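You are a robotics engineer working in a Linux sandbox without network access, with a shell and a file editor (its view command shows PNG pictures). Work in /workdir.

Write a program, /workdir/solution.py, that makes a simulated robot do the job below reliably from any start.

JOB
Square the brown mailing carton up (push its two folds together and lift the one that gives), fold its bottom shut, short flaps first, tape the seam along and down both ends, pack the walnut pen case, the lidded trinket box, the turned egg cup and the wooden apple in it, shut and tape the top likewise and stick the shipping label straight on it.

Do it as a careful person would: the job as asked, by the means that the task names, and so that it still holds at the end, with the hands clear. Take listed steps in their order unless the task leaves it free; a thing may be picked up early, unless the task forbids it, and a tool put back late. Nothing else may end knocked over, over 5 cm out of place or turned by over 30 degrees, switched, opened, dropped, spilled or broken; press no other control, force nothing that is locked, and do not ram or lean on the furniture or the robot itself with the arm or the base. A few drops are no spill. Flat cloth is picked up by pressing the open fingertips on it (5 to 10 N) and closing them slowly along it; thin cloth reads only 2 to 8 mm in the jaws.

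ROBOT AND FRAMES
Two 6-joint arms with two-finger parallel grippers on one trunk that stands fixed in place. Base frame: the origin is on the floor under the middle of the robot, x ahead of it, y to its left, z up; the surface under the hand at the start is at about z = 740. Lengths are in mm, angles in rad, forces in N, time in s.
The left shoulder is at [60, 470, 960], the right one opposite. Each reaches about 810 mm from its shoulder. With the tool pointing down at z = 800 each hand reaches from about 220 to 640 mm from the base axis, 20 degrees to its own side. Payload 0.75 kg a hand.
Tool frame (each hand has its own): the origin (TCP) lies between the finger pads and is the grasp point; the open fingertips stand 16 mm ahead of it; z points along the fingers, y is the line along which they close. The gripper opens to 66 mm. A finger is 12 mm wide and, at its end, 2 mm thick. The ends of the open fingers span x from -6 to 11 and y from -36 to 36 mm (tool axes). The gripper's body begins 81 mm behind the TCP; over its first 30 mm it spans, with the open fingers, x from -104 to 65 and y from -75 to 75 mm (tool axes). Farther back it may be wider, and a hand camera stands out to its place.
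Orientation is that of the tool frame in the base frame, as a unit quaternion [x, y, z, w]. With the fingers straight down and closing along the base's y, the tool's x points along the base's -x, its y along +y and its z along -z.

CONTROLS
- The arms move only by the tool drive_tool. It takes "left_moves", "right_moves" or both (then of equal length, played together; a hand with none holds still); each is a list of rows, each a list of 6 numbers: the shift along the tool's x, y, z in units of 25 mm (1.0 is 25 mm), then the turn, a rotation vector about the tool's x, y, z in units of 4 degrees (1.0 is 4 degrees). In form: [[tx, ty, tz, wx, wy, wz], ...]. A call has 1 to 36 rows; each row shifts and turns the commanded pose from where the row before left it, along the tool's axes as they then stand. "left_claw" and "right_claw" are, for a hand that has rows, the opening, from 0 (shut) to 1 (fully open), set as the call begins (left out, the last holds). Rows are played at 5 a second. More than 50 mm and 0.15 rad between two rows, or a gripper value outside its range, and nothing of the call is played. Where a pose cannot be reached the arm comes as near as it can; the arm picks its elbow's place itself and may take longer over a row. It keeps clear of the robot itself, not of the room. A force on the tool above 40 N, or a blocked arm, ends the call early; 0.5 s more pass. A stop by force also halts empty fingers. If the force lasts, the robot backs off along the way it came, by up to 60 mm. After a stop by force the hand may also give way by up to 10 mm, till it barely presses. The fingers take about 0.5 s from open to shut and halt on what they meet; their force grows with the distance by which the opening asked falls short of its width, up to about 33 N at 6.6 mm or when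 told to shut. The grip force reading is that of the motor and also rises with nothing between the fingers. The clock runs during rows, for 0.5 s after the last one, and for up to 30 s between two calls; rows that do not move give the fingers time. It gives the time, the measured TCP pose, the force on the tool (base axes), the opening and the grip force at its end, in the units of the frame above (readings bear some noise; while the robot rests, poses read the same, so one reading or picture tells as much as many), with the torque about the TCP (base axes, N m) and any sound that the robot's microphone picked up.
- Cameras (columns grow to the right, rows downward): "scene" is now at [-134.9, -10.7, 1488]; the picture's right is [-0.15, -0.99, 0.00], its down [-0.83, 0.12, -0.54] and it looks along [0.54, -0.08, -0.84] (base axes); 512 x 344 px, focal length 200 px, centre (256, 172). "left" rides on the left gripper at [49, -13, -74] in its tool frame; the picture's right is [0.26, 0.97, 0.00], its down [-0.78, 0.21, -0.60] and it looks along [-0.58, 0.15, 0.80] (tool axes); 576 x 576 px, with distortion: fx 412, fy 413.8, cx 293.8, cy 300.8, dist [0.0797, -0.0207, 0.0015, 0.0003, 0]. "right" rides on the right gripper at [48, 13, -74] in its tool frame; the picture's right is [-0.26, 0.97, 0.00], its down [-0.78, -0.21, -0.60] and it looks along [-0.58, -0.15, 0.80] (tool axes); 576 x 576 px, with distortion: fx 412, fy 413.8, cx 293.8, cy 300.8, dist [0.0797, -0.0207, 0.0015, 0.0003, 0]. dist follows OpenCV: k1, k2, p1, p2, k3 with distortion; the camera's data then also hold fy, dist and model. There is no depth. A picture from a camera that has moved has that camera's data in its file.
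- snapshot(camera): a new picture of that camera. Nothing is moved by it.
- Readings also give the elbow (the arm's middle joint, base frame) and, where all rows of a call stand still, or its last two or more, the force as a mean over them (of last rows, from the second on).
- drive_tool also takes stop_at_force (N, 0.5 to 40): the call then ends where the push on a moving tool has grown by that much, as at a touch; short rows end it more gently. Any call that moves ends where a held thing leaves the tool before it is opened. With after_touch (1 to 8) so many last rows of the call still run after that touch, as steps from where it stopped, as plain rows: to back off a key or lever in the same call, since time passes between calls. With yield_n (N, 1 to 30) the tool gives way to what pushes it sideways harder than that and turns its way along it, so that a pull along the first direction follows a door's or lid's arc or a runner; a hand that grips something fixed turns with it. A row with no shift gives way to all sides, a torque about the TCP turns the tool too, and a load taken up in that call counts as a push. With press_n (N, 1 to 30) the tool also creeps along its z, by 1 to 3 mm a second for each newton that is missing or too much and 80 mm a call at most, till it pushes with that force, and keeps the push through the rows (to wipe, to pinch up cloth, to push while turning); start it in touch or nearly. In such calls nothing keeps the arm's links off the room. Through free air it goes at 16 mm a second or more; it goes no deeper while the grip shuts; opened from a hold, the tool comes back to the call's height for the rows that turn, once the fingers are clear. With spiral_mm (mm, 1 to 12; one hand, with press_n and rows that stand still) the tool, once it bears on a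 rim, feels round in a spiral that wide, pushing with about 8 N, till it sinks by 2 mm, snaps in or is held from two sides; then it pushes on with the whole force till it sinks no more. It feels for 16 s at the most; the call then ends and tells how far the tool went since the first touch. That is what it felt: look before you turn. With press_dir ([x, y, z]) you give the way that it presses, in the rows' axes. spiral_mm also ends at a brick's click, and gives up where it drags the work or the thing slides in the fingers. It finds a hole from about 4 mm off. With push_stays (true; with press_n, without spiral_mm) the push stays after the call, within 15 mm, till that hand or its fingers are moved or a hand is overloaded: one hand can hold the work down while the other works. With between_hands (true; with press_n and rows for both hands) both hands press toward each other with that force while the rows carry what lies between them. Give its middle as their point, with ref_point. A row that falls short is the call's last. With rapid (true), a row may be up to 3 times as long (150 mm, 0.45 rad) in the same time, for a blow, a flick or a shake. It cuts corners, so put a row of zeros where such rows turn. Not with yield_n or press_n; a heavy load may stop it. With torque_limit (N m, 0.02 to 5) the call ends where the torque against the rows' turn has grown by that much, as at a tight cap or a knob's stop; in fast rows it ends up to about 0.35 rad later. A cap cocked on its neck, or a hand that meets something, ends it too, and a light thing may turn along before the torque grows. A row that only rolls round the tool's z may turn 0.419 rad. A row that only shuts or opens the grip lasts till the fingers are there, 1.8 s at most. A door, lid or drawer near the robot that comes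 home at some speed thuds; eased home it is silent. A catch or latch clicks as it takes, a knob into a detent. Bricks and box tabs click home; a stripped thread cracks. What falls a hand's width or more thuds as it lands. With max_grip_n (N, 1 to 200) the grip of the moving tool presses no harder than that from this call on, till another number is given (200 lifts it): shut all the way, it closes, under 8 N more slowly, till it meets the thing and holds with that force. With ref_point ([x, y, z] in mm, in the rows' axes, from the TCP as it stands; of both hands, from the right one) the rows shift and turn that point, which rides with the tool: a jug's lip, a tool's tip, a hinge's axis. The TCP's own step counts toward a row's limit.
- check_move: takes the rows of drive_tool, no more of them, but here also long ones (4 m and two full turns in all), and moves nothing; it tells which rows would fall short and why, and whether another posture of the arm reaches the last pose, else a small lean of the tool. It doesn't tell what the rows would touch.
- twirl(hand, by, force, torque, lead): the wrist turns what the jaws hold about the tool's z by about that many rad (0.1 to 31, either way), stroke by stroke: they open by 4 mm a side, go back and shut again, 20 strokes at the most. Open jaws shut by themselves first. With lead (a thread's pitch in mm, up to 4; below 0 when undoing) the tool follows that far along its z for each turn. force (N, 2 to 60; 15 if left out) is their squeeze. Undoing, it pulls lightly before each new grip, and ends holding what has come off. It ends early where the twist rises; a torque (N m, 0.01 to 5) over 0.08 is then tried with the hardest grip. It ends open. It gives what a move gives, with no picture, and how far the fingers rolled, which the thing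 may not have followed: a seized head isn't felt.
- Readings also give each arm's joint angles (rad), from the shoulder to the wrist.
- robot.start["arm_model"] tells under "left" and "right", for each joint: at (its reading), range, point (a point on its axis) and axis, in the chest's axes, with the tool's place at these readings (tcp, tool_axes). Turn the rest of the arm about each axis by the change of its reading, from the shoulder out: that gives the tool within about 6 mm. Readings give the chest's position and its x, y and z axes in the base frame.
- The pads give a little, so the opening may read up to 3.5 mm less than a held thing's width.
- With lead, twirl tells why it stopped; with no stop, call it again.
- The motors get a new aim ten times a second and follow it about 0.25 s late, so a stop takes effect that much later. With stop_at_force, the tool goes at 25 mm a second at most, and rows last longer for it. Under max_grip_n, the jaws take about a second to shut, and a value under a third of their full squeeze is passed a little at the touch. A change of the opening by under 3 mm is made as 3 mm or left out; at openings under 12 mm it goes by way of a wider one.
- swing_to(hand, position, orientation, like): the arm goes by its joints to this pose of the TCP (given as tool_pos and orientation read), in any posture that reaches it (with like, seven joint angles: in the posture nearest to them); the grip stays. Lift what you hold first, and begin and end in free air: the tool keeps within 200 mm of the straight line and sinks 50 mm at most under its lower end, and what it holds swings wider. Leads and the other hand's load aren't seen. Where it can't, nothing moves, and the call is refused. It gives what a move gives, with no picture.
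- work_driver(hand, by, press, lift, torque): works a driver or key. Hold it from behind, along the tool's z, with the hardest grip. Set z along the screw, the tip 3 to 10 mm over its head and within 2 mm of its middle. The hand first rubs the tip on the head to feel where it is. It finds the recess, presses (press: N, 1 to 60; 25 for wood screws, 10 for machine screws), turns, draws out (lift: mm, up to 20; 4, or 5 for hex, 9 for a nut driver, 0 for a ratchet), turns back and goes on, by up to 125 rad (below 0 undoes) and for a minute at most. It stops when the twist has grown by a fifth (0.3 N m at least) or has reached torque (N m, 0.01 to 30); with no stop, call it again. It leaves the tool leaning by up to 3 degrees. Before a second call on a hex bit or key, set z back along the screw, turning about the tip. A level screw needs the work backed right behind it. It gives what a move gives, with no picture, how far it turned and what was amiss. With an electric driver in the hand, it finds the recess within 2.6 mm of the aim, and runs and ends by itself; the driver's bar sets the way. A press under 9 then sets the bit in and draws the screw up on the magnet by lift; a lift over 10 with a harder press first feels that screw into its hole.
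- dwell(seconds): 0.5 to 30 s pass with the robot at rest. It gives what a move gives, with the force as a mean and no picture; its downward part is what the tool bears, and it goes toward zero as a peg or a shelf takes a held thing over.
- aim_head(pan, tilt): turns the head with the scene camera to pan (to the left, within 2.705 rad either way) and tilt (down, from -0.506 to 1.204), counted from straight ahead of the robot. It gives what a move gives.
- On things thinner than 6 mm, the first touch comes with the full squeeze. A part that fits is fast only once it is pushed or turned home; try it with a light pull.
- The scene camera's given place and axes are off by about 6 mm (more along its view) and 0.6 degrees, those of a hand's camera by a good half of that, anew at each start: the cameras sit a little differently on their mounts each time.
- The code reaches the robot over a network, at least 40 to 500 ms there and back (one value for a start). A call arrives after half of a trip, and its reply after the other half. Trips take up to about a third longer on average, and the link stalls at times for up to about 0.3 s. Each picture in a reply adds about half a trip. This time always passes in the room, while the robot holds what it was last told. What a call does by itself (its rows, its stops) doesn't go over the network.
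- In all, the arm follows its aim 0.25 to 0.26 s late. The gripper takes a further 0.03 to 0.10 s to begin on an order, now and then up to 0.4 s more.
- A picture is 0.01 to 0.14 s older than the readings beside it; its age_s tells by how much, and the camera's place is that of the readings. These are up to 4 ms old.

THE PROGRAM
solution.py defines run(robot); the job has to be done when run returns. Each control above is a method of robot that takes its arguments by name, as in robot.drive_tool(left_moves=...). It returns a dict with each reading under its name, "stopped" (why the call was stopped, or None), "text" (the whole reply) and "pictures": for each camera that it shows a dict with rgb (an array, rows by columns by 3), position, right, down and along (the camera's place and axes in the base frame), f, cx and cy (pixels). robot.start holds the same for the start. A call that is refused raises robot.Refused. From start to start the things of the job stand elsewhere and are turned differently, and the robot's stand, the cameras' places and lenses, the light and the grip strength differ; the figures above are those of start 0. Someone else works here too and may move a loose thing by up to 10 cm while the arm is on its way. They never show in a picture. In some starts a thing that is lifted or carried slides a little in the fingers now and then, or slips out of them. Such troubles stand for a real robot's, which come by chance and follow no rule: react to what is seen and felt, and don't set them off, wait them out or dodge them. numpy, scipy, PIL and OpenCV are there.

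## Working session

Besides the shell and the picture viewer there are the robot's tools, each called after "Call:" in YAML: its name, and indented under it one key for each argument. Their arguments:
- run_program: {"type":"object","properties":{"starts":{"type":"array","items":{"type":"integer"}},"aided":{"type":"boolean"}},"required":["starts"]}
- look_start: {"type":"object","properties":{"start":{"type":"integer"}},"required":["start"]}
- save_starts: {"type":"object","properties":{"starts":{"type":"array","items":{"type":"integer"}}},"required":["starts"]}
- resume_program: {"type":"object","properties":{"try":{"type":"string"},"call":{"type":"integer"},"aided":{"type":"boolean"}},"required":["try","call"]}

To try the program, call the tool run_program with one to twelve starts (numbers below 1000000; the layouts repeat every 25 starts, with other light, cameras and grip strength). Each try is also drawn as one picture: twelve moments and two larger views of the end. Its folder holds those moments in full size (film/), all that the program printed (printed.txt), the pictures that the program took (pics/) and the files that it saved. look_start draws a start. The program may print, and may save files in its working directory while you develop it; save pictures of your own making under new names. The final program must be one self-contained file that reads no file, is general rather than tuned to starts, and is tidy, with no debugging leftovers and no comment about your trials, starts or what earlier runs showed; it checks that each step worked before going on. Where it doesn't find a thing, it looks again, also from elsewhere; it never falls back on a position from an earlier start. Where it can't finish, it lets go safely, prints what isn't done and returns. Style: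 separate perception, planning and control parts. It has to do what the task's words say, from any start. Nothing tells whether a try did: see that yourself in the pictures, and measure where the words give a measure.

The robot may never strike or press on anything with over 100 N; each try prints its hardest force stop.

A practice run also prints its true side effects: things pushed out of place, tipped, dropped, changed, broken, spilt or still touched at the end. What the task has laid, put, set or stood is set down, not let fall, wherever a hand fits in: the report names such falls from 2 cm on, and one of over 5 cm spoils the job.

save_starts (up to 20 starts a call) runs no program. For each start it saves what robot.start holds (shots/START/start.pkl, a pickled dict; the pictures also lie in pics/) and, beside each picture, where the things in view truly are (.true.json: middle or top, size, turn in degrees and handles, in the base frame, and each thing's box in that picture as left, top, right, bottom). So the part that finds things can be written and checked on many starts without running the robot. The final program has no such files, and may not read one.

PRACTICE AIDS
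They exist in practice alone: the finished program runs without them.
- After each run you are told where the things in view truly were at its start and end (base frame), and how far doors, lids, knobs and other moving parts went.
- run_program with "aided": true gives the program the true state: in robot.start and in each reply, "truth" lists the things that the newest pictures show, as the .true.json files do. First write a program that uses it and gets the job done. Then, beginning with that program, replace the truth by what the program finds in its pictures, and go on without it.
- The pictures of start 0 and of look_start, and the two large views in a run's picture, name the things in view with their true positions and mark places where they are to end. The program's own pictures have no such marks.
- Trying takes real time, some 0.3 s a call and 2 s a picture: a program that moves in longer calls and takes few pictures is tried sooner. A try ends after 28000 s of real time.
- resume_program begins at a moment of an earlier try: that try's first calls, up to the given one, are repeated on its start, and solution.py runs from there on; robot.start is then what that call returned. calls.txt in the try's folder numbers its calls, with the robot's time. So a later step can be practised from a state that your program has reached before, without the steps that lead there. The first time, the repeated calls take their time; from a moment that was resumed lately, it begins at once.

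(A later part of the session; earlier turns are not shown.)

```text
truly, at the end (base frame, mm): brown mailing carton middle [441.0, -43.0, 792.0], turned -48.0 degrees; walnut pen case middle [383.0, -99.0, 760.0], turned 132.0 degrees; brown mailing carton inside top [387.0, -90.0, 748.0], turned -48.0 degrees; lidded trinket box middle [650.0, -15.0, 761.0], turned -102.0 degrees; turned egg cup middle [598.0, -475.0, 761.0], turned -88.0 degrees; wooden apple middle [323.0, -488.0, 760.0], turned -145.0 degrees; shipping label middle [598.0, 80.0, 815.0], turned -90.0 degrees; red tape gun middle [438.0, -530.0, 769.0], turned 8.0 degrees
truly, parts that move: brown mailing carton back wall turns from 90 (shut) to 0 (open) degrees: 178 at the start, 45 to 178 on the way, 89.9 at the end; brown mailing carton back bottom flap turns from 90 (shut) to 0 (open) degrees: 0 at the start, -0.6 to 90.3 on the way, 90.1 at the end; brown mailing carton back top flap turns from 90 (shut) to 0 (open) degrees: 0 at the start, -122.9 to 3.8 on the way, -64.9 at the end; brown mailing carton left bottom flap turns from 90 (shut) to 0 (open) degrees: 0 at the start, -0.1 to 93.3 on the way, 89.8 at the end; brown mailing carton left wall turns from 90 (shut) to 0 (open) degrees: 2 at the start, 2 to 135 on the way, 90.1 at the end; brown mailing carton front bottom flap turns from 90 (shut) to 0 (open) degrees: 0 at the start, -0.4 to 90.3 on the way, 90.1 at the end; brown mailing carton front top flap turns from 90 (shut) to 0 (open) degrees: 0 at the start, -115.9 to 4.2 on the way, -61.7 at the end; brown mailing carton left top flap turns from 90 (shut) to 0 (open) degrees: 0 at the start, 0 to 0 on the way, -0 at the end
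Trouble with the step 'make room': the trinket box has been moved.
failed at call 100
Trouble with the step 'pack the trinket box': the trinket box doesn't get into the carton.
failed at call 583
Trouble with the step 'pack the trinket box': the trinket box doesn't get into the carton.
failed at call 597
Trouble with the step 'pack the trinket box': the trinket box doesn't get into the carton.
failed at call 612
Trouble with the step 'pack the trinket box': the trinket box doesn't get into the carton.
failed at call 627
Trouble with the step 'pack the trinket box': the trinket box doesn't get into the carton.
failed at call 641
Trouble with the step 'pack the trinket box': the trinket box doesn't get into the carton.
failed at call 655
Trouble with the step 'pack the trinket box': the trinket box doesn't get into the carton.
failed at call 669
Trouble with the step 'pack the trinket box': the trinket box doesn't get into the carton.
failed at call 683
Not done from pack the trinket box call 690

start 196: the program ran to its end; ended at 1641 s after 991 calls; force stops 0; side effects: none; picture: runs/098_start196/film.png
truly, at the start (base frame, mm): brown mailing carton middle [389.0, -126.0, 742.0], turned -97.0 degrees; walnut pen case middle [647.0, -152.0, 753.0], turned 98.0 degrees; brown mailing carton inside top [345.0, -120.0, 813.0], turned -97.0 degrees; lidded trinket box middle [571.0, -29.0, 761.0], turned 96.0 degrees; turned egg cup middle [447.0, 32.0, 761.0], turned 132.0 degrees; wooden apple middle [311.0, 122.0, 760.0], turned -156.0 degrees; shipping label middle [643.0, 98.0, 815.0], turned -105.0 degrees; brown mailing carton back wall middle [371.0, -265.0, 751.0], turned to 178.0 degrees (shut 90.0, open 0.0); brown mailing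 carton back bottom flap middle [285.0, -254.0, 751.0], turned to 0.0 degrees (shut 90.0, open 0.0); brown mailing carton left wall middle [393.0, -91.0, 748.0], turned to 2.0 degrees (shut 90.0, open 0.0); brown mailing carton back top flap middle [457.0, -276.0, 751.0], turned to 0.0 degrees (shut 90.0, open 0.0); brown mailing carton front bottom flap middle [303.0, -115.0, 742.0], turned to 0.0 degrees (shut 90.0, open 0.0); brown mailing carton left bottom flap middle [311.0, -81.0, 748.0], turned to 0.0 degrees (shut 90.0, open 0.0); brown mailing carton front top flap middle [474.0, -137.0, 742.0], turned to 0.0 degrees (shut 90.0, open 0.0); brown mailing carton left top flap middle [475.0, -101.0, 748.0], turned to 0.0 degrees (shut 90.0, open 0.0); red tape gun middle [522.0, -499.0, 769.0], turned 9.0 degrees
truly, at the end (base frame, mm): brown mailing carton middle [438.0, -32.0, 792.0], turned -48.0 degrees; shipping label middle [411.0, -59.0, 845.0], turned -138.0 degrees
truly, parts that move: brown mailing carton back wall turns from 90 (shut) to 0 (open) degrees: 178 at the start, 45 to 178 on the way, 90 at the end; brown mailing carton back bottom flap turns from 90 (shut) to 0 (open) degrees: 0 at the start, -0.2 to 90.3 on the way, 90.1 at the end; brown mailing carton left wall turns from 90 (shut) to 0 (open) degrees: 2 at the start, 2 to 135 on the way, 90 at the end; brown mailing carton back top flap turns from 90 (shut) to 0 (open) degrees: 0 at the start, -122.7 to 90.3 on the way, 90.2 at the end; brown mailing carton front bottom flap turns from 90 (shut) to 0 (open) degrees: 0 at the start, -0.7 to 90.3 on the way, 90 at the end; brown mailing carton left bottom flap turns from 90 (shut) to 0 (open) degrees: 0 at the start, 0 to 93.9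 on the way, 89.7 at the end; brown mailing carton front top flap turns from 90 (shut) to 0 (open) degrees: 0 at the start, -116.6 to 90.3 on the way, 90.3 at the end; brown mailing carton left top flap turns from 90 (shut) to 0 (open) degrees: 0 at the start, 0 to 96.5 on the way, 89.9 at the end
Trouble with the step 'pack the apple': the apple has been moved.
failed at call 625
ended at call 991

start 197: the program ran to its end; ended at 2004 s after 1200 calls; force stops 1, the hardest at 42 N; side effects: order label is still touched; picture: runs/098_start197/film.png
truly, at the start (base frame, mm): brown mailing carton middle [319.0, -112.0, 742.0], turned -89.0 degrees; walnut pen case middle [560.0, -150.0, 753.0], turned -64.0 degrees; brown mailing carton inside top [274.0, -113.0, 813.0], turned -89.0 degrees; lidded trinket box middle [290.0, 137.0, 761.0], turned -1.0 degrees; turned egg cup middle [313.0, 62.0, 761.0], turned 44.0 degrees; wooden apple middle [529.0, -15.0, 760.0], turned 80.0 degrees; shipping label middle [458.0, 116.0, 815.0], turned -59.0 degrees; label feeder middle [486.0, 133.0, 777.0], turned -59.0 degrees; brown mailing carton left wall middle [318.0, -77.0, 748.0], turned to 2.0 degrees (shut 90.0, open 0.0); brown mailing carton back wall middle [322.0, -252.0, 751.0], turned to 178.0 degrees (shut 90.0, open 0.0); brown mailing carton left top flap middle [400.0, -75.0, 748.0], turned to 0.0 degrees (shut 90.0, open 0.0); brown mailing carton front top flap middle [405.0, -110.0, 742.0], turned to 0.0 degrees (shut 90.0, open 0.0); brown mailing carton left bottom flap middle [236.0, -79.0, 748.0], turned to 0.0 degrees (shut 90.0, open 0.0); brown mailing carton back top flap middle [408.0, -250.0, 751.0], turned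 to 0.0 degrees (shut 90.0, open 0.0); brown mailing carton back bottom flap middle [235.0, -254.0, 751.0], turned to 0.0 degrees (shut 90.0, open 0.0); red tape gun middle [411.0, -436.0, 769.0], turned 21.0 degrees
truly, at the end (base frame, mm): brown mailing carton middle [427.0, -16.0, 792.0], turned -46.0 degrees; shipping label middle [348.0, 303.0, 1137.0], turned -14.0 degrees; red tape gun middle [414.0, -437.0, 769.0], turned 19.0 degrees
truly, parts that move: brown mailing carton left wall turns from 90 (shut) to 0 (open) degrees: 2 at the start, 2 to 135 on the way, 90.1 at the end; brown mailing carton back wall turns from 90 (shut) to 0 (open) degrees: 178 at the start, 45 to 178 on the way, 89.9 at the end; brown mailing carton left top flap turns from 90 (shut) to 0 (open) degrees: 0 at the start, 0 to 94.4 on the way, 89.9 at the end; brown mailing carton front top flap turns from 90 (shut) to 0 (open) degrees: 0 at the start, -106.1 to 90.3 on the way, 90.3 at the end; brown mailing carton left bottom flap turns from 90 (shut) to 0 (open) degrees: 0 at the start, 0 to 94.4 on the way, 89.8 at the end; brown mailing carton back top flap turns from 90 (shut) to 0 (open) degrees: 0 at the start, -121.3 to 90.3 on the way, 90.3 at the end; brown mailing carton back bottom flap turns from 90 (shut) to 0 (open) degrees: 0 at the start, 0 to 90.3 on the way, 90.1 at the end; brown mailing carton front bottom flap turns from 90 (shut) to 0 (open) degrees: 0 at the start, -1.5 to 90.3 on the way, 89.9 at the end
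Trouble with the step 'fold the top shut': there is no room or reach to pinch the long flap.
failed at call 830
Trouble with the step 'stick it on': a move was stopped (stopped in row 1 (left hand): the force on the tool passed its limit at 42 N (the readings are from after the stop); the commanded pose is now the measured one).
failed at call 1118
Trouble with the step 'press it down': the label isn't on the carton.
failed at call 1128
Trouble with the step 'press it down': the label isn't on the carton.
failed at call 1137
Trouble with the step 'press it down': the label isn't on the carton.
failed at call 1146
Trouble with the step 'press it down': the label isn't on the carton.
failed at call 1157
Trouble with the step 'press it down': the label isn't on the carton.
failed at call 1166
Trouble with the step 'press it down': the label isn't on the carton.
failed at call 1175
Trouble with the step 'press it down': the label isn't on the carton.
failed at call 1184
Trouble with the step 'press it down': the label isn't on the carton.
failed at call 1193
Not done from press it down call 1200

start 198: the program ran to its end; ended at 2034 s after 1378 calls; force stops 0; side effects: none; picture: runs/098_start198/film.png
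truly, at the start (base frame, mm): brown mailing carton middle [400.0, -139.0, 742.0], turned -101.0 degrees; walnut pen case middle [620.0, -290.0, 753.0], turned -16.0 degrees; brown mailing carton inside top [356.0, -131.0, 813.0], turned -101.0 degrees; lidded trinket box middle [632.0, -124.0, 761.0], turned -3.0 degrees; turned egg cup middle [409.0, 117.0, 761.0], turned -37.0 degrees; wooden apple middle [458.0, 30.0, 760.0], turned -166.0 degrees; shipping label middle [586.0, 15.0, 815.0], turned -82.0 degrees; brown mailing carton back wall middle [373.0, -277.0, 751.0], turned to 178.0 degrees (shut 90.0, open 0.0); brown mailing carton back top flap middle [458.0, -293.0, 751.0], turned to 0.0 degrees (shut 90.0, open 0.0); red tape gun middle [434.0, -484.0, 769.0], turned 6.0 degrees; brown mailing carton back bottom flap middle [288.0, -260.0, 751.0], turned to 0.0 degrees (shut 90.0, open 0.0); brown mailing carton front top flap middle [484.0, -156.0, 742.0], turned to 0.0 degrees (shut 90.0, open 0.0); brown mailing carton left wall middle [406.0, -105.0, 748.0], turned to 2.0 degrees (shut 90.0, open 0.0); brown mailing carton left top flap middle [487.0, -121.0, 748.0], turned to 0.0 degrees (shut 90.0, open 0.0); brown mailing carton front bottom flap middle [315.0, -123.0, 742.0], turned to 0.0 degrees (shut 90.0, open 0.0); brown mailing carton left bottom flap middle [326.0, -89.0, 748.0], turned to 0.0 degrees (shut 90.0, open 0.0)
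truly, at the end (base frame, mm): brown mailing carton middle [426.0, -15.0, 792.0], turned -47.0 degrees; shipping label middle [399.0, -42.0, 845.0], turned -137.0 degrees; red tape gun middle [436.0, -489.0, 769.0], turned 6.0 degrees
truly, parts that move: brown mailing carton back wall turns from 90 (shut) to 0 (open) degrees: 178 at the start, 45 to 178 on the way, 90.1 at the end; brown mailing carton back top flap turns from 90 (shut) to 0 (open) degrees: 0 at the start, -122.8 to 90.3 on the way, 90.2 at the end; brown mailing carton back bottom flap turns from 90 (shut) to 0 (open) degrees: 0 at the start, 0 to 90.3 on the way, 90 at the end; brown mailing carton front top flap turns from 90 (shut) to 0 (open) degrees: 0 at the start, -115.7 to 90.3 on the way, 90.2 at the end; brown mailing carton left wall turns from 90 (shut) to 0 (open) degrees: 2 at the start, 2 to 135 on the way, 89.9 at the end; brown mailing carton left top flap turns from 90 (shut) to 0 (open) degrees: 0 at the start, 0 to 95.2 on the way, 89.9 at the end; brown mailing carton front bottom flap turns from 90 (shut) to 0 (open) degrees: 0 at the start, -3.4 to 90.3 on the way, 90 at the end; brown mailing carton left bottom flap turns from 90 (shut) to 0 (open) degrees: 0 at the start, 0 to 94.4 on the way, 89.7 at the end
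Trouble with the step 'fold the top shut': there is no room or reach to pinch the long flap.
failed at call 856
Trouble with the step 'fold the top shut': there is no room or reach to pinch the long flap.
failed at call 953
Trouble with the step 'fold the top shut': there is no room or reach to pinch the long flap.
failed at call 1046
ended at call 1378

start 199: the program ran to its end; ended at 1614 s after 1026 calls; force stops 0; side effects: none; picture: runs/098_start199/film.png
truly, at the start (base frame, mm): brown mailing carton middle [405.0, -150.0, 742.0], turned -90.0 degrees; walnut pen case middle [633.0, -77.0, 753.0], turned 52.0 degrees; brown mailing carton inside top [360.0, -150.0, 813.0], turned -90.0 degrees; lidded trinket box middle [394.0, 9.0, 761.0], turned 79.0 degrees; turned egg cup middle [520.0, 84.0, 761.0], turned -163.0 degrees; wooden apple middle [394.0, 119.0, 760.0], turned 101.0 degrees; shipping label middle [598.0, 80.0, 815.0], turned -90.0 degrees; brown mailing carton left bottom flap middle [323.0, -115.0, 748.0], turned to 0.0 degrees (shut 90.0, open 0.0); brown mailing carton front bottom flap middle [319.0, -150.0, 742.0], turned to 0.0 degrees (shut 90.0, open 0.0); brown mailing carton left wall middle [405.0, -115.0, 748.0], turned to 2.0 degrees (shut 90.0, open 0.0); brown mailing carton back bottom flap middle [319.0, -290.0, 751.0], turned to 0.0 degrees (shut 90.0, open 0.0); brown mailing carton back wall middle [405.0, -290.0, 751.0], turned to 178.0 degrees (shut 90.0, open 0.0); brown mailing carton left top flap middle [487.0, -115.0, 748.0], turned to 0.0 degrees (shut 90.0, open 0.0); label feeder middle [631.0, 80.0, 777.0], turned -90.0 degrees; brown mailing carton front top flap middle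 [491.0, -150.0, 742.0], turned to 0.0 degrees (shut 90.0, open 0.0); brown mailing carton back top flap middle [491.0, -290.0, 751.0], turned to 0.0 degrees (shut 90.0, open 0.0)
truly, at the end (base frame, mm): brown mailing carton middle [310.0, -105.0, 861.0], turned -50.0 degrees; walnut pen case middle [395.0, -653.0, 753.0], turned -179.0 degrees; brown mailing carton inside top [365.0, -59.0, 906.0], turned -50.0 degrees; lidded trinket box middle [601.0, -382.0, 761.0], turned 108.0 degrees; turned egg cup middle [391.0, -444.0, 761.0], turned 62.0 degrees; wooden apple middle [563.0, -457.0, 760.0], turned -64.0 degrees; shipping label middle [598.0, 80.0, 815.0], turned -90.0 degrees; brown mailing carton left bottom flap middle [320.0, -4.0, 908.0], turned to 89.7 degrees (shut 90.0, open 0.0); brown mailing carton left wall middle [297.0, 23.0, 861.0], turned to 89.7 degrees (shut 90.0, open 0.0)
truly, parts that move: brown mailing carton left bottom flap turns from 90 (shut) to 0 (open) degrees: 0 at the start, 0 to 93.1 on the way, 89.7 at the end; brown mailing carton front bottom flap turns from 90 (shut) to 0 (open) degrees: 0 at the start, -0.2 to 90.3 on the way, 90 at the end; brown mailing carton left wall turns from 90 (shut) to 0 (open) degrees: 2 at the start, 2 to 135 on the way, 89.7 at the end; brown mailing carton back bottom flap turns from 90 (shut) to 0 (open) degrees: 0 at the start, -1.4 to 90.3 on the way, 90 at the end; brown mailing carton back wall turns from 90 (shut) to 0 (open) degrees: 178 at the start, 45 to 178 on the way, 90.3 at the end; brown mailing carton left top flap turns from 90 (shut) to 0 (open) degrees: 0 at the start, 0 to 0 on the way, 0 at the end; brown mailing carton front top flap turns from 90 (shut) to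 0 (open) degrees: 0 at the start, -0.6 to 3.6 on the way, 0.6 at the end; brown mailing carton back top flap turns from 90 (shut) to 0 (open) degrees: 0 at the start, 0 to 4.8 on the way, 1.9 at the end
Trouble with the step 'tape the bottom': a move was stopped (stopped in row 4 (right hand): the held thing left the tool; the commanded pose is now the measured one).
failed at call 449
Trouble with the step 'lay the tape gun flat': there is no room or reach to lay the tape gun flat.
Trouble with the step 'tape the bottom': the tape gun isn't where it seems to be.
failed at call 549
Trouble with the step 'lay the tape gun flat': there is no room or reach to lay the tape gun flat.
Trouble with the step 'tape the bottom': the tape gun isn't where it seems to be.
failed at call 639
Trouble with the step 'lay the tape gun flat': there is no room or reach to lay the tape gun flat.
Trouble with the step 'tape the bottom': the tape gun isn't where it seems to be.
failed at call 728
Trouble with the step 'lay the tape gun flat': there is no room or reach to lay the tape gun flat.
Trouble with the step 'tape the bottom': the tape gun has been moved.
failed at call 800
Trouble with the step 'lay the tape gun flat': there is no room or reach to lay the tape gun flat.
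Trouble with the step 'tape the bottom': the tape gun isn't where it seems to be.
failed at call 880
Trouble with the step 'lay the tape gun flat': there is no room or reach to lay the tape gun flat.
Trouble with the step 'tape the bottom': the tape gun has been moved.
failed at call 944
Trouble with the step 'lay the tape gun flat': there is no room or reach to lay the tape gun flat.
Trouble with the step 'tape the bottom': the tape gun has been moved.
failed at call 1012
Trouble with the step 'lay the tape gun flat': there is no room or reach to lay the tape gun flat.
Not done from tape the bottom call 1026

start 182: the program ran to its end; ended at 2004 s after 1089 calls; force stops 0; side effects: none; picture: runs/098_start182/film.png
truly, at the start (base frame, mm): brown mailing carton middle [392.0, -262.0, 742.0], turned -94.0 degrees; walnut pen case middle [596.0, -255.0, 753.0], turned -87.0 degrees; brown mailing carton inside top [348.0, -258.0, 813.0], turned -94.0 degrees; lidded trinket box middle [382.0, 24.0, 761.0], turned 18.0 degrees; turned egg cup middle [281.0, -94.0, 761.0], turned 19.0 degrees; wooden apple middle [401.0, -84.0, 760.0], turned -66.0 degrees; shipping label middle [554.0, -49.0, 815.0], turned -83.0 degrees; brown mailing carton back bottom flap middle [297.0, -395.0, 751.0], turned to 0.0 degrees (shut 90.0, open 0.0); brown mailing carton front bottom flap middle [306.0, -256.0, 742.0], turned to 0.0 degrees (shut 90.0, open 0.0); brown mailing carton left bottom flap middle [313.0, -221.0, 748.0], turned to 0.0 degrees (shut 90.0, open 0.0); brown mailing carton back wall middle [383.0, -401.0, 751.0], turned to 178.0 degrees (shut 90.0, open 0.0); brown mailing carton left wall middle [395.0, -227.0, 748.0],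 turned to 2.0 degrees (shut 90.0, open 0.0); brown mailing carton back top flap middle [469.0, -407.0, 751.0], turned to 0.0 degrees (shut 90.0, open 0.0); brown mailing carton front top flap middle [479.0, -267.0, 742.0], turned to 0.0 degrees (shut 90.0, open 0.0); brown mailing carton left top flap middle [477.0, -232.0, 748.0], turned to 0.0 degrees (shut 90.0, open 0.0); label feeder middle [587.0, -45.0, 777.0], turned -83.0 degrees
truly, at the end (base frame, mm): brown mailing carton middle [438.0, -34.0, 792.0], turned -47.0 degrees; shipping label middle [410.0, -59.0, 845.0], turned -137.0 degrees
truly, parts that move: brown mailing carton back bottom flap turns from 90 (shut) to 0 (open) degrees: 0 at the start, -0.8 to 90.3 on the way, 90 at the end; brown mailing carton front bottom flap turns from 90 (shut) to 0 (open) degrees: 0 at the start, -1 to 90.3 on the way, 90 at the end; brown mailing carton left bottom flap turns from 90 (shut) to 0 (open) degrees: 0 at the start, 0 to 94.6 on the way, 89.7 at the end; brown mailing carton back wall turns from 90 (shut) to 0 (open) degrees: 178 at the start, 45 to 178 on the way, 89.8 at the end; brown mailing carton left wall turns from 90 (shut) to 0 (open) degrees: 2 at the start, 2 to 135 on the way, 90.2 at the end; brown mailing carton back top flap turns from 90 (shut) to 0 (open) degrees: 0 at the start, -120.9 to 90.4 on the way, 90.2 at the end; brown mailing carton front top flap turns from 90 (shut) to 0 (open) degrees: 0 at the start, -105.3 to 90.3 on the way, 90.2 at the end; brown mailing carton left top flap turns from 90 (shut) to 0 (open) degrees: 0 at the start, 0 to 97.3 on the way, 89.9 at the end
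Trouble with the step 'make room': the trinket box has been moved.
failed at call 101
Trouble with the step 'spread the flaps': the flaps don't stay spread.
failed at call 573
ended at call 1089
```

```bash
cd /workdir && ls && wc -l src/*
```

```text
__pycache__
ex
log.txt
pics
runs
shots
solution.py
src
start0
tmp
tools
   117 src/10_geometry.py
   110 src/20_arm.py
   187 src/25_things.py
   214 src/30_camera.py
   129 src/32_calibration.py
   200 src/34_finding.py
    95 src/40_paths.py
   183 src/42_routes.py
   201 src/44_poses.py
   457 src/46_planner.py
   262 src/50_control.py
   219 src/60_cell.py
   244 src/62_handling.py
   313 src/64_carton.py
   258 src/66_taping.py
   135 src/70_job.py
  3324 total
```

```bash
cd /workdir && cat src/64_carton.py
```

```text
# ======================================================================================
# The job: working on the carton
# ======================================================================================


def slide(cell, goal):
    """Turns the flat carton as goal is turned, or else shifts it there, with two fingertips on it."""
    body = cell.body
    track_lean(cell)
    start = cell.carton.place
    by = wrap(goal.yaw - start.yaw)
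    goal = swung(start, by) if abs(by) > 5 * DEG else Pose(goal.p, start.R)
    way = cell.planner().sliding(start, goal, cell.carton.lean)
    hand = cell.begin(way)
    body.move({hand: way[1]}, 40)
    body.bear_down(hand, 10)
    body.trace({hand: way[2]}, 14, (14, 9), extra=2, press=hand.push)
    body.press({hand: -2 * Z})
    body.move({hand: way[2].backed(60)}, 60, pushes={hand: 0 * Z})
    cell.carton = lying_carton(goal, FLAT_LEAN)


def track_lean(cell):
    """Tracks the lying carton, however far it is opened, and returns its lean in degrees."""
    cell.park()
    shapes = [lying_carton(cell.carton.place, lean * DEG) for lean in (2, 15, 30, 45, 60, 75, 90, 105)]
    return cell.track(slack=30, shapes=shapes).lean / DEG


def open_out(cell):
    """Pushes the carton's folds together and lifts the right one till the short walls stand at 78
    degrees. Returns with both hands on it."""
    body, left, right = cell.body, cell.left, cell.right
    for look in (True, False):
        place, first = cell.carton.place, min(cell.carton.lean / DEG, 77)
        stop, lift = cell.planner().squaring(cell.carton.place, cell.carton.lean / DEG)
        cell.begin(stop)
        cell.begin(lift)
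        if look:
            cell.track(left, right)
    along = place.R[:, 0]

    def raise_fold(leans, push, speed):
        leans = [lean for lean in leans if lean > first - 1]
        if leans:
            diagonal = unit(place.R @ (LONG * X + SHORT * ry(-leans[-1] * DEG)[:, 0]))
            body.move({left: [stop_pose(place, lean) for lean in leans], right: [fold_pose(raised, lean) for lean in leans]},
                      speed, rows=4, pushes={left: max(push - 3, 0.8 * push) * along - 8 * Z, right: -push * diagonal})

    def gives(most):
        for leans, push in (([2], 6), ([2], 13), ([7], 13)):
            raise_fold(leans, push, 20)
        before = right.pose.p
        for lean, push in ((7, most), (10, most), (14, most - 2), (18, 18), (22, 14), (26, 11), (30, 8)):
            raise_fold([lean], push, 15)
        if first > 8 or 8 < (before - right.pose.p) @ along < 45:
            return True
        raise_fold([22, 14, 7, 2], 6, 30)
        return False

    body.move({left: stop_pose(place, first, 8, 15), right: lift[1].shifted(14 * Z)})
    body.settle(left, right)
    free = max(right.force[2], 0)
    body.move({left: stop_pose(place, first, 8), right: lift[1].shifted(2 * Z)}, 40)
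    free = min(right.force[2], free + 2)
    for raised in (place.shifted(up * Z) for up in (0, 1.2, 2.4, 3.6)):    # till the right fingertips clear the table
        body.move({left: stop[1], right: fold_pose(raised, first).shifted(3 * along)}, 20)
        if right.force[2] - free < 7:
            break
    body.settle(right, within=0.6)
    body.press({left: -8 * Z}, 4)
    if not (gives(24) or gives(28)):
        cell.stiff = True
        body.press({left: 0 * Z, right: 0 * Z}, 5)
        body.move({left: [stop_pose(place, first, 18, 4), stop[0]], right: [lift[1].shifted(8 * along), lift[0]]}, 40)
        raise Failed("neither fold gives")
    raise_fold([35, 40, 45, 50], 5, 40)
    raise_fold([57, 64, 71, 78], 3, 40)


def overfold(cell, last):
    """Goes on from open_out: rolls the right fingers on top of the fold, folds the carton on to
    the lean last (degrees) at most, lets the creases set and the carton spring back."""
    body, left, right, place = cell.body, cell.left, cell.right, cell.carton.place

    def inward(lean, force):
        return {right: -force * place.R @ ry(-lean * DEG)[:, 0]}

    def arc(start, end, count):
        return [overfold_pose(place, lean) for lean in np.linspace(start, end, count)]

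    body.move({right: [fold_pose(place, 76, tilt) for tilt in (-30, -10, 10, 30)]}, 100, pushes=inward(55, 3))
    body.move({right: [fold_pose(place, lean, 30) for lean in (81, 86, 92)]}, 30, pushes=inward(60, 6))
    body.move({right: [fold_pose(place, 92, 30 + 18 * share, share) for share in (0.25, 0.5, 0.75, 1)]}, 60, pushes=inward(82, 9))
    body.press({left: 0 * Z})
    body.move({left: [left.aim.shifted(10 * Z - 8 * place.R[:, 0]), left.retreat(170)]})
    body.move({right: arc(94, 112, 6)}, 30)
    body.move({right: arc(116, 133, 6)}, 40, pushes={right: 0 * Z})
    for reached in np.arange(136, last + 2, 2):
        body.move({right: overfold_pose(place, reached)}, 40)
        if np.linalg.norm(right.force) > 22:    # the creases go no farther
            break
    body.wait(25)
    body.move({right: arc(reached, 100, 6) + [overfold_pose(place, lean).shifted(up * Z)
                                              for lean, up in ((90, 4), (80, 16), (78, 70))]}, 40)
    cell.carton = lying_carton(place @ Pose([-20, 0, 0]), SQUARE)


def stand_up(cell):
    """Stands the lying carton at the place of work, its near end up."""
    body, hand = cell.body, cell.right
    cell.park()
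    if cell.track(shapes=[at_work(cell.carton)]).stands:
        return
    way = cell.planner().standing_up(cell.carton)
    cell.begin(way)
    body.move({hand: way[1:3]}, 80)
    body.arrive(hand, way[3], 80)
    body.claw(0, hand)
    if not 0.5 < hand.gap < 9:
        raise Failed("the fingers missed the carton's wall")
    body.move({hand: way[4]}, 60)
    body.move({hand: way[5:-3]})
    body.move({hand: way[-3].shifted(3 * Z)}, 40)
    body.move({hand: hand.aim.shifted(max(-hand.lag[2], 0) * Z)}, 40)    # no deeper than the table lets it
    body.claw(44, hand)
    cell.carton = way.detail
    body.move({hand: way[-2:]}, 80)
    cell.park()
    cell.track()


def tip_over(cell):
    """Lays the standing carton on its side, its open end toward the robot."""
    body = cell.body
    cell.park()
    if not cell.track(shapes=[tipped(cell.carton)]).stands:
        return
    ways = {cell.begin(way): way for way in cell.planner().tipping(cell.carton)}

    def squeeze(index):
        return {hand: -7 * way.detail[index] for hand, way in ways.items()}

    body.move({hand: way[1].shifted(5 * way.detail[0]) for hand, way in ways.items()}, 60)
    body.settle(*ways)
    body.move({hand: way[1] for hand, way in ways.items()}, 20, rows=8, pushes=squeeze(0))
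    body.move({hand: way[2] for hand, way in ways.items()}, 50)
    body.move({hand: way[3:-2] for hand, way in ways.items()}, 70, pushes=squeeze(-1))
    body.move({hand: way[-2] for hand, way in ways.items()}, 30)
    body.move({hand: way[-2].shifted(3 * way.detail[-1]) for hand, way in ways.items()}, 20, rows=6,
              pushes=dict.fromkeys(ways, 0 * Z))
    cell.carton = tipped(cell.carton)
    body.move({hand: way[-1] for hand, way in ways.items()}, 60)
    cell.park()
    cell.track()


def spread_flaps(cell):
    """Bends both long flaps out, so that the gripper fits into the carton."""
    body = cell.body
    cell.park()
    astray = has_strayed(cell.track(flaps=[0, 2]), 15, 7) or not possible(cell.planner().spreading, cell.carton)
    if astray and possible(cell.planner().raising, cell.carton):
        raise_flaps(cell)
    ways = {cell.begin(way): way for way in cell.planner().spreading(cell.carton)}
    body.move({hand: way[1] for hand, way in ways.items()}, 60)
    body.settle(*ways)
    body.trace({hand: way[2:] for hand, way in ways.items()}, most=(6, 10))
    body.move({hand: [way[8], way[6], way[5], way[5].shifted(50 * Z)] for hand, way in ways.items()}, 60,
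              pushes=dict.fromkeys(ways, 0 * Z))
    cell.carton = cell.carton.folded(SPREAD)
    cell.park()
    if cell.track(flaps=[0, 2]).flaps[0, ::2].max() > -45 * DEG:
        raise Failed("the flaps don't stay spread")


def raise_flaps(cell):
    """Brings the long flaps upright, and draws the carton back to its place by them."""
    body = cell.body
    cell.park()
    ways = {cell.begin(way): way for way in cell.planner().raising(cell.track(flaps=[0, 2]))}
    body.move({hand: way[1] for hand, way in ways.items()}, 60)
    body.settle(*ways)
    body.claw(0, *ways)
    if not all(0.5 < hand.gap < 9 for hand in ways):
        raise Failed("the fingers missed a flap")
    body.trace({hand: way[2:] for hand, way in ways.items()}, most=(6, 8), extra=2)
    body.press(dict.fromkeys(ways, 0 * Z))
    body.claw(30, *ways)
    body.move({hand: hand.retreat(60) for hand in ways})
    cell.carton = at_work(cell.carton)
    cell.carton.flaps[0, ::2] = UPRIGHT * DEG
    cell.park()
    if cell.track(flaps=[0, 2]).flaps[0, ::2].min() < -28 * DEG:
        raise Failed("the flaps don't stay up")


def wedge_flaps(cell):
    """Makes the right hand's open fingers a wedge between the folded short flaps. They sink before they slide to
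    the middle, or the far flap would spring up past them, and they follow the carton as they drag it along."""
    body, hand = cell.body, cell.right
    for along in (6, -1, -2, -2):
        body.trace({hand: tip_at(cell.carton.pose([along, -22, 34]), hand.aim.R)}, 5)
        body.press({hand: hand.push * Z}, 2)
        off = cell.track().pose.inverse()(hand.pose.p)[0]
        if off < -7.5:
            raise Failed("a short flap has sprung up")
        if off < 3.5:
            return


def fold_flaps(cell):
    """Folds the short flaps in, and the long ones so far over them that they keep them down."""
    body, left, right = cell.body, cell.left, cell.right
    cell.park()
    if cell.track(flaps=[0, 2]).flaps[0, 2] > 15 * DEG:    # it keeps the short ones down already
        return pin_flap(cell)
    if has_strayed(cell.carton, 12, 6) or not possible(cell.planner().folding_short, cell.carton):
        raise_flaps(cell)
    shut, spread = cell.planner().folding_short(cell.carton)
    cell.begin(spread)
    cell.begin(shut)
    body.settle(left, right)
    body.trace({left: shut.poses, right: spread.poses}, astray=12)
    cell.carton.flaps[0, 1::2] = 98 * DEG
    wedge_flaps(cell)
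    body.move({left: [left.aim.backed(25), left.retreat(100)]}, pushes={left: 0 * Z})

    pinch = cell.planner().pinching_long(cell.track())
    cell.begin(pinch)
    body.arrive(left, pinch[1], 60)
    body.claw(0, left)
    if not 0.5 < left.gap < 9:
        raise Failed("the fingers missed the long flap")
    body.trace({left: pinch[2:-2]}, most=(6, 8), astray=12)
    body.move({right: right.aim.shifted(110 * Z)}, pushes={right: 0 * Z})
    cell.carton.flaps[0, 1:] = np.array([88, 62, 88]) * DEG

    def making_way(angles):    # the left fingers lift their flap as the other one passes these angles
        return {left: [pinch[-3].toward(pinch[-2], np.clip((angle - 35) / 25, 0, 1)) for angle in angles]}

    push, holding = cell.planner().pushing_long(cell.track(), -55, 24), left.push
    cell.begin(push)
    body.trace({right: push[1:], **making_way(push.detail[1:])}, 8, (12, 9))
    body.move({right: push[-2:3:-1] + [push[4].backed(60)], **making_way([*push.detail[-2:3:-1], 0])},
              pushes={right: 0 * Z, left: holding})
    cell.carton.flaps[0, 0] = 40 * DEG
    pin_flap(cell, making_way)
    body.press({left: 0 * Z})
    body.claw(16, left)
    body.move({left: pinch[-1]}, 60)
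    cell.carton.flaps[0, 2] = 25 * DEG


def pin_flap(cell, making_way=lambda angles: {}):
    """Presses the right hand's long flap down near its far end, which keeps the carton from sliding."""
    body, hand = cell.body, cell.right
    way = cell.planner().pushing_long(cell.track(), 68, 44)
    cell.begin(way)
    body.trace({hand: way[1:], **making_way(way.detail[1:])}, 10, (6, 8))
    body.press({hand: -13 * Z})
    if (hand.pose.p - way[-1].p)[2] > 7:
        raise Failed("the long flap doesn't go down")
    cell.carton.flaps[0, 0] = SQUARE


def turn_round(cell):
    """Turns the shut carton, stroke by stroke, till it stands as it should for the work on it."""
    body = cell.body
    for _ in range(6):
        cell.park()
        if not has_strayed(cell.track(), np.inf, 8):
            return
        ways = {cell.begin(way): way for way in cell.planner().turning(cell.carton)}
        body.move({hand: way[1] for hand, way in ways.items()}, 60)
        body.settle(*ways)
        body.trace({hand: way[2:-2] for hand, way in ways.items()}, 16, (6, 6))
        cell.carton = ways[cell.left].detail
        body.move({hand: way[-2:] for hand, way in ways.items()}, 60, pushes=dict.fromkeys(ways, 0 * Z))
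    raise Failed("the carton doesn't turn")


def hold_shut(cell):
    """Presses both long flaps down with the left hand, and leaves it there. A carton that has strayed
    is drawn back to its place with both hands meanwhile."""
    body, left, right = cell.body, cell.left, cell.right
    if not right.push.any():
        if has_strayed(cell.carton, np.inf, 20):
            turn_round(cell)
        cell.park()
        cell.carton = cell.carton.folded(np.array([40, 88, 40, 88]))
        cell.track(flaps=[0, 2])
        pin_flap(cell)
    cell.park()
    carton = cell.track(flaps=[2])
    way = cell.planner().holding_shut(carton)
    cell.begin(way)
    body.trace({left: way[1:]}, 9, (6, 12))
    body.press({left: -12 * Z})
    if (left.pose.p - way[-1].p)[2] > 7:
        raise Failed("the flaps don't go down")
    cell.carton = Carton(carton.pose, SQUARE, carton.flaps).folded(90)
    if has_strayed(carton, 25, 8):
        home = at_work(cell.carton)
        shift = home.pose @ carton.pose.inverse()
        body.trace({hand: shift @ hand.aim for hand in (left, right)}, 10, (9, 0), extra=2, press=-10 * Z)
        body.press({hand: -12 * Z for hand in (left, right)})
        cell.carton = home
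    body.press({right: 0 * Z})
    body.move({right: [right.aim.shifted(cell.carton.pose.R @ [out, 0, up])    # out from under the left gripper, then up
                       for out, up in ((2, 4), (14, 7), (42, 9), (60, 70))]}, 40)
    cell.park(right)
    cell.track(slack=24)
```

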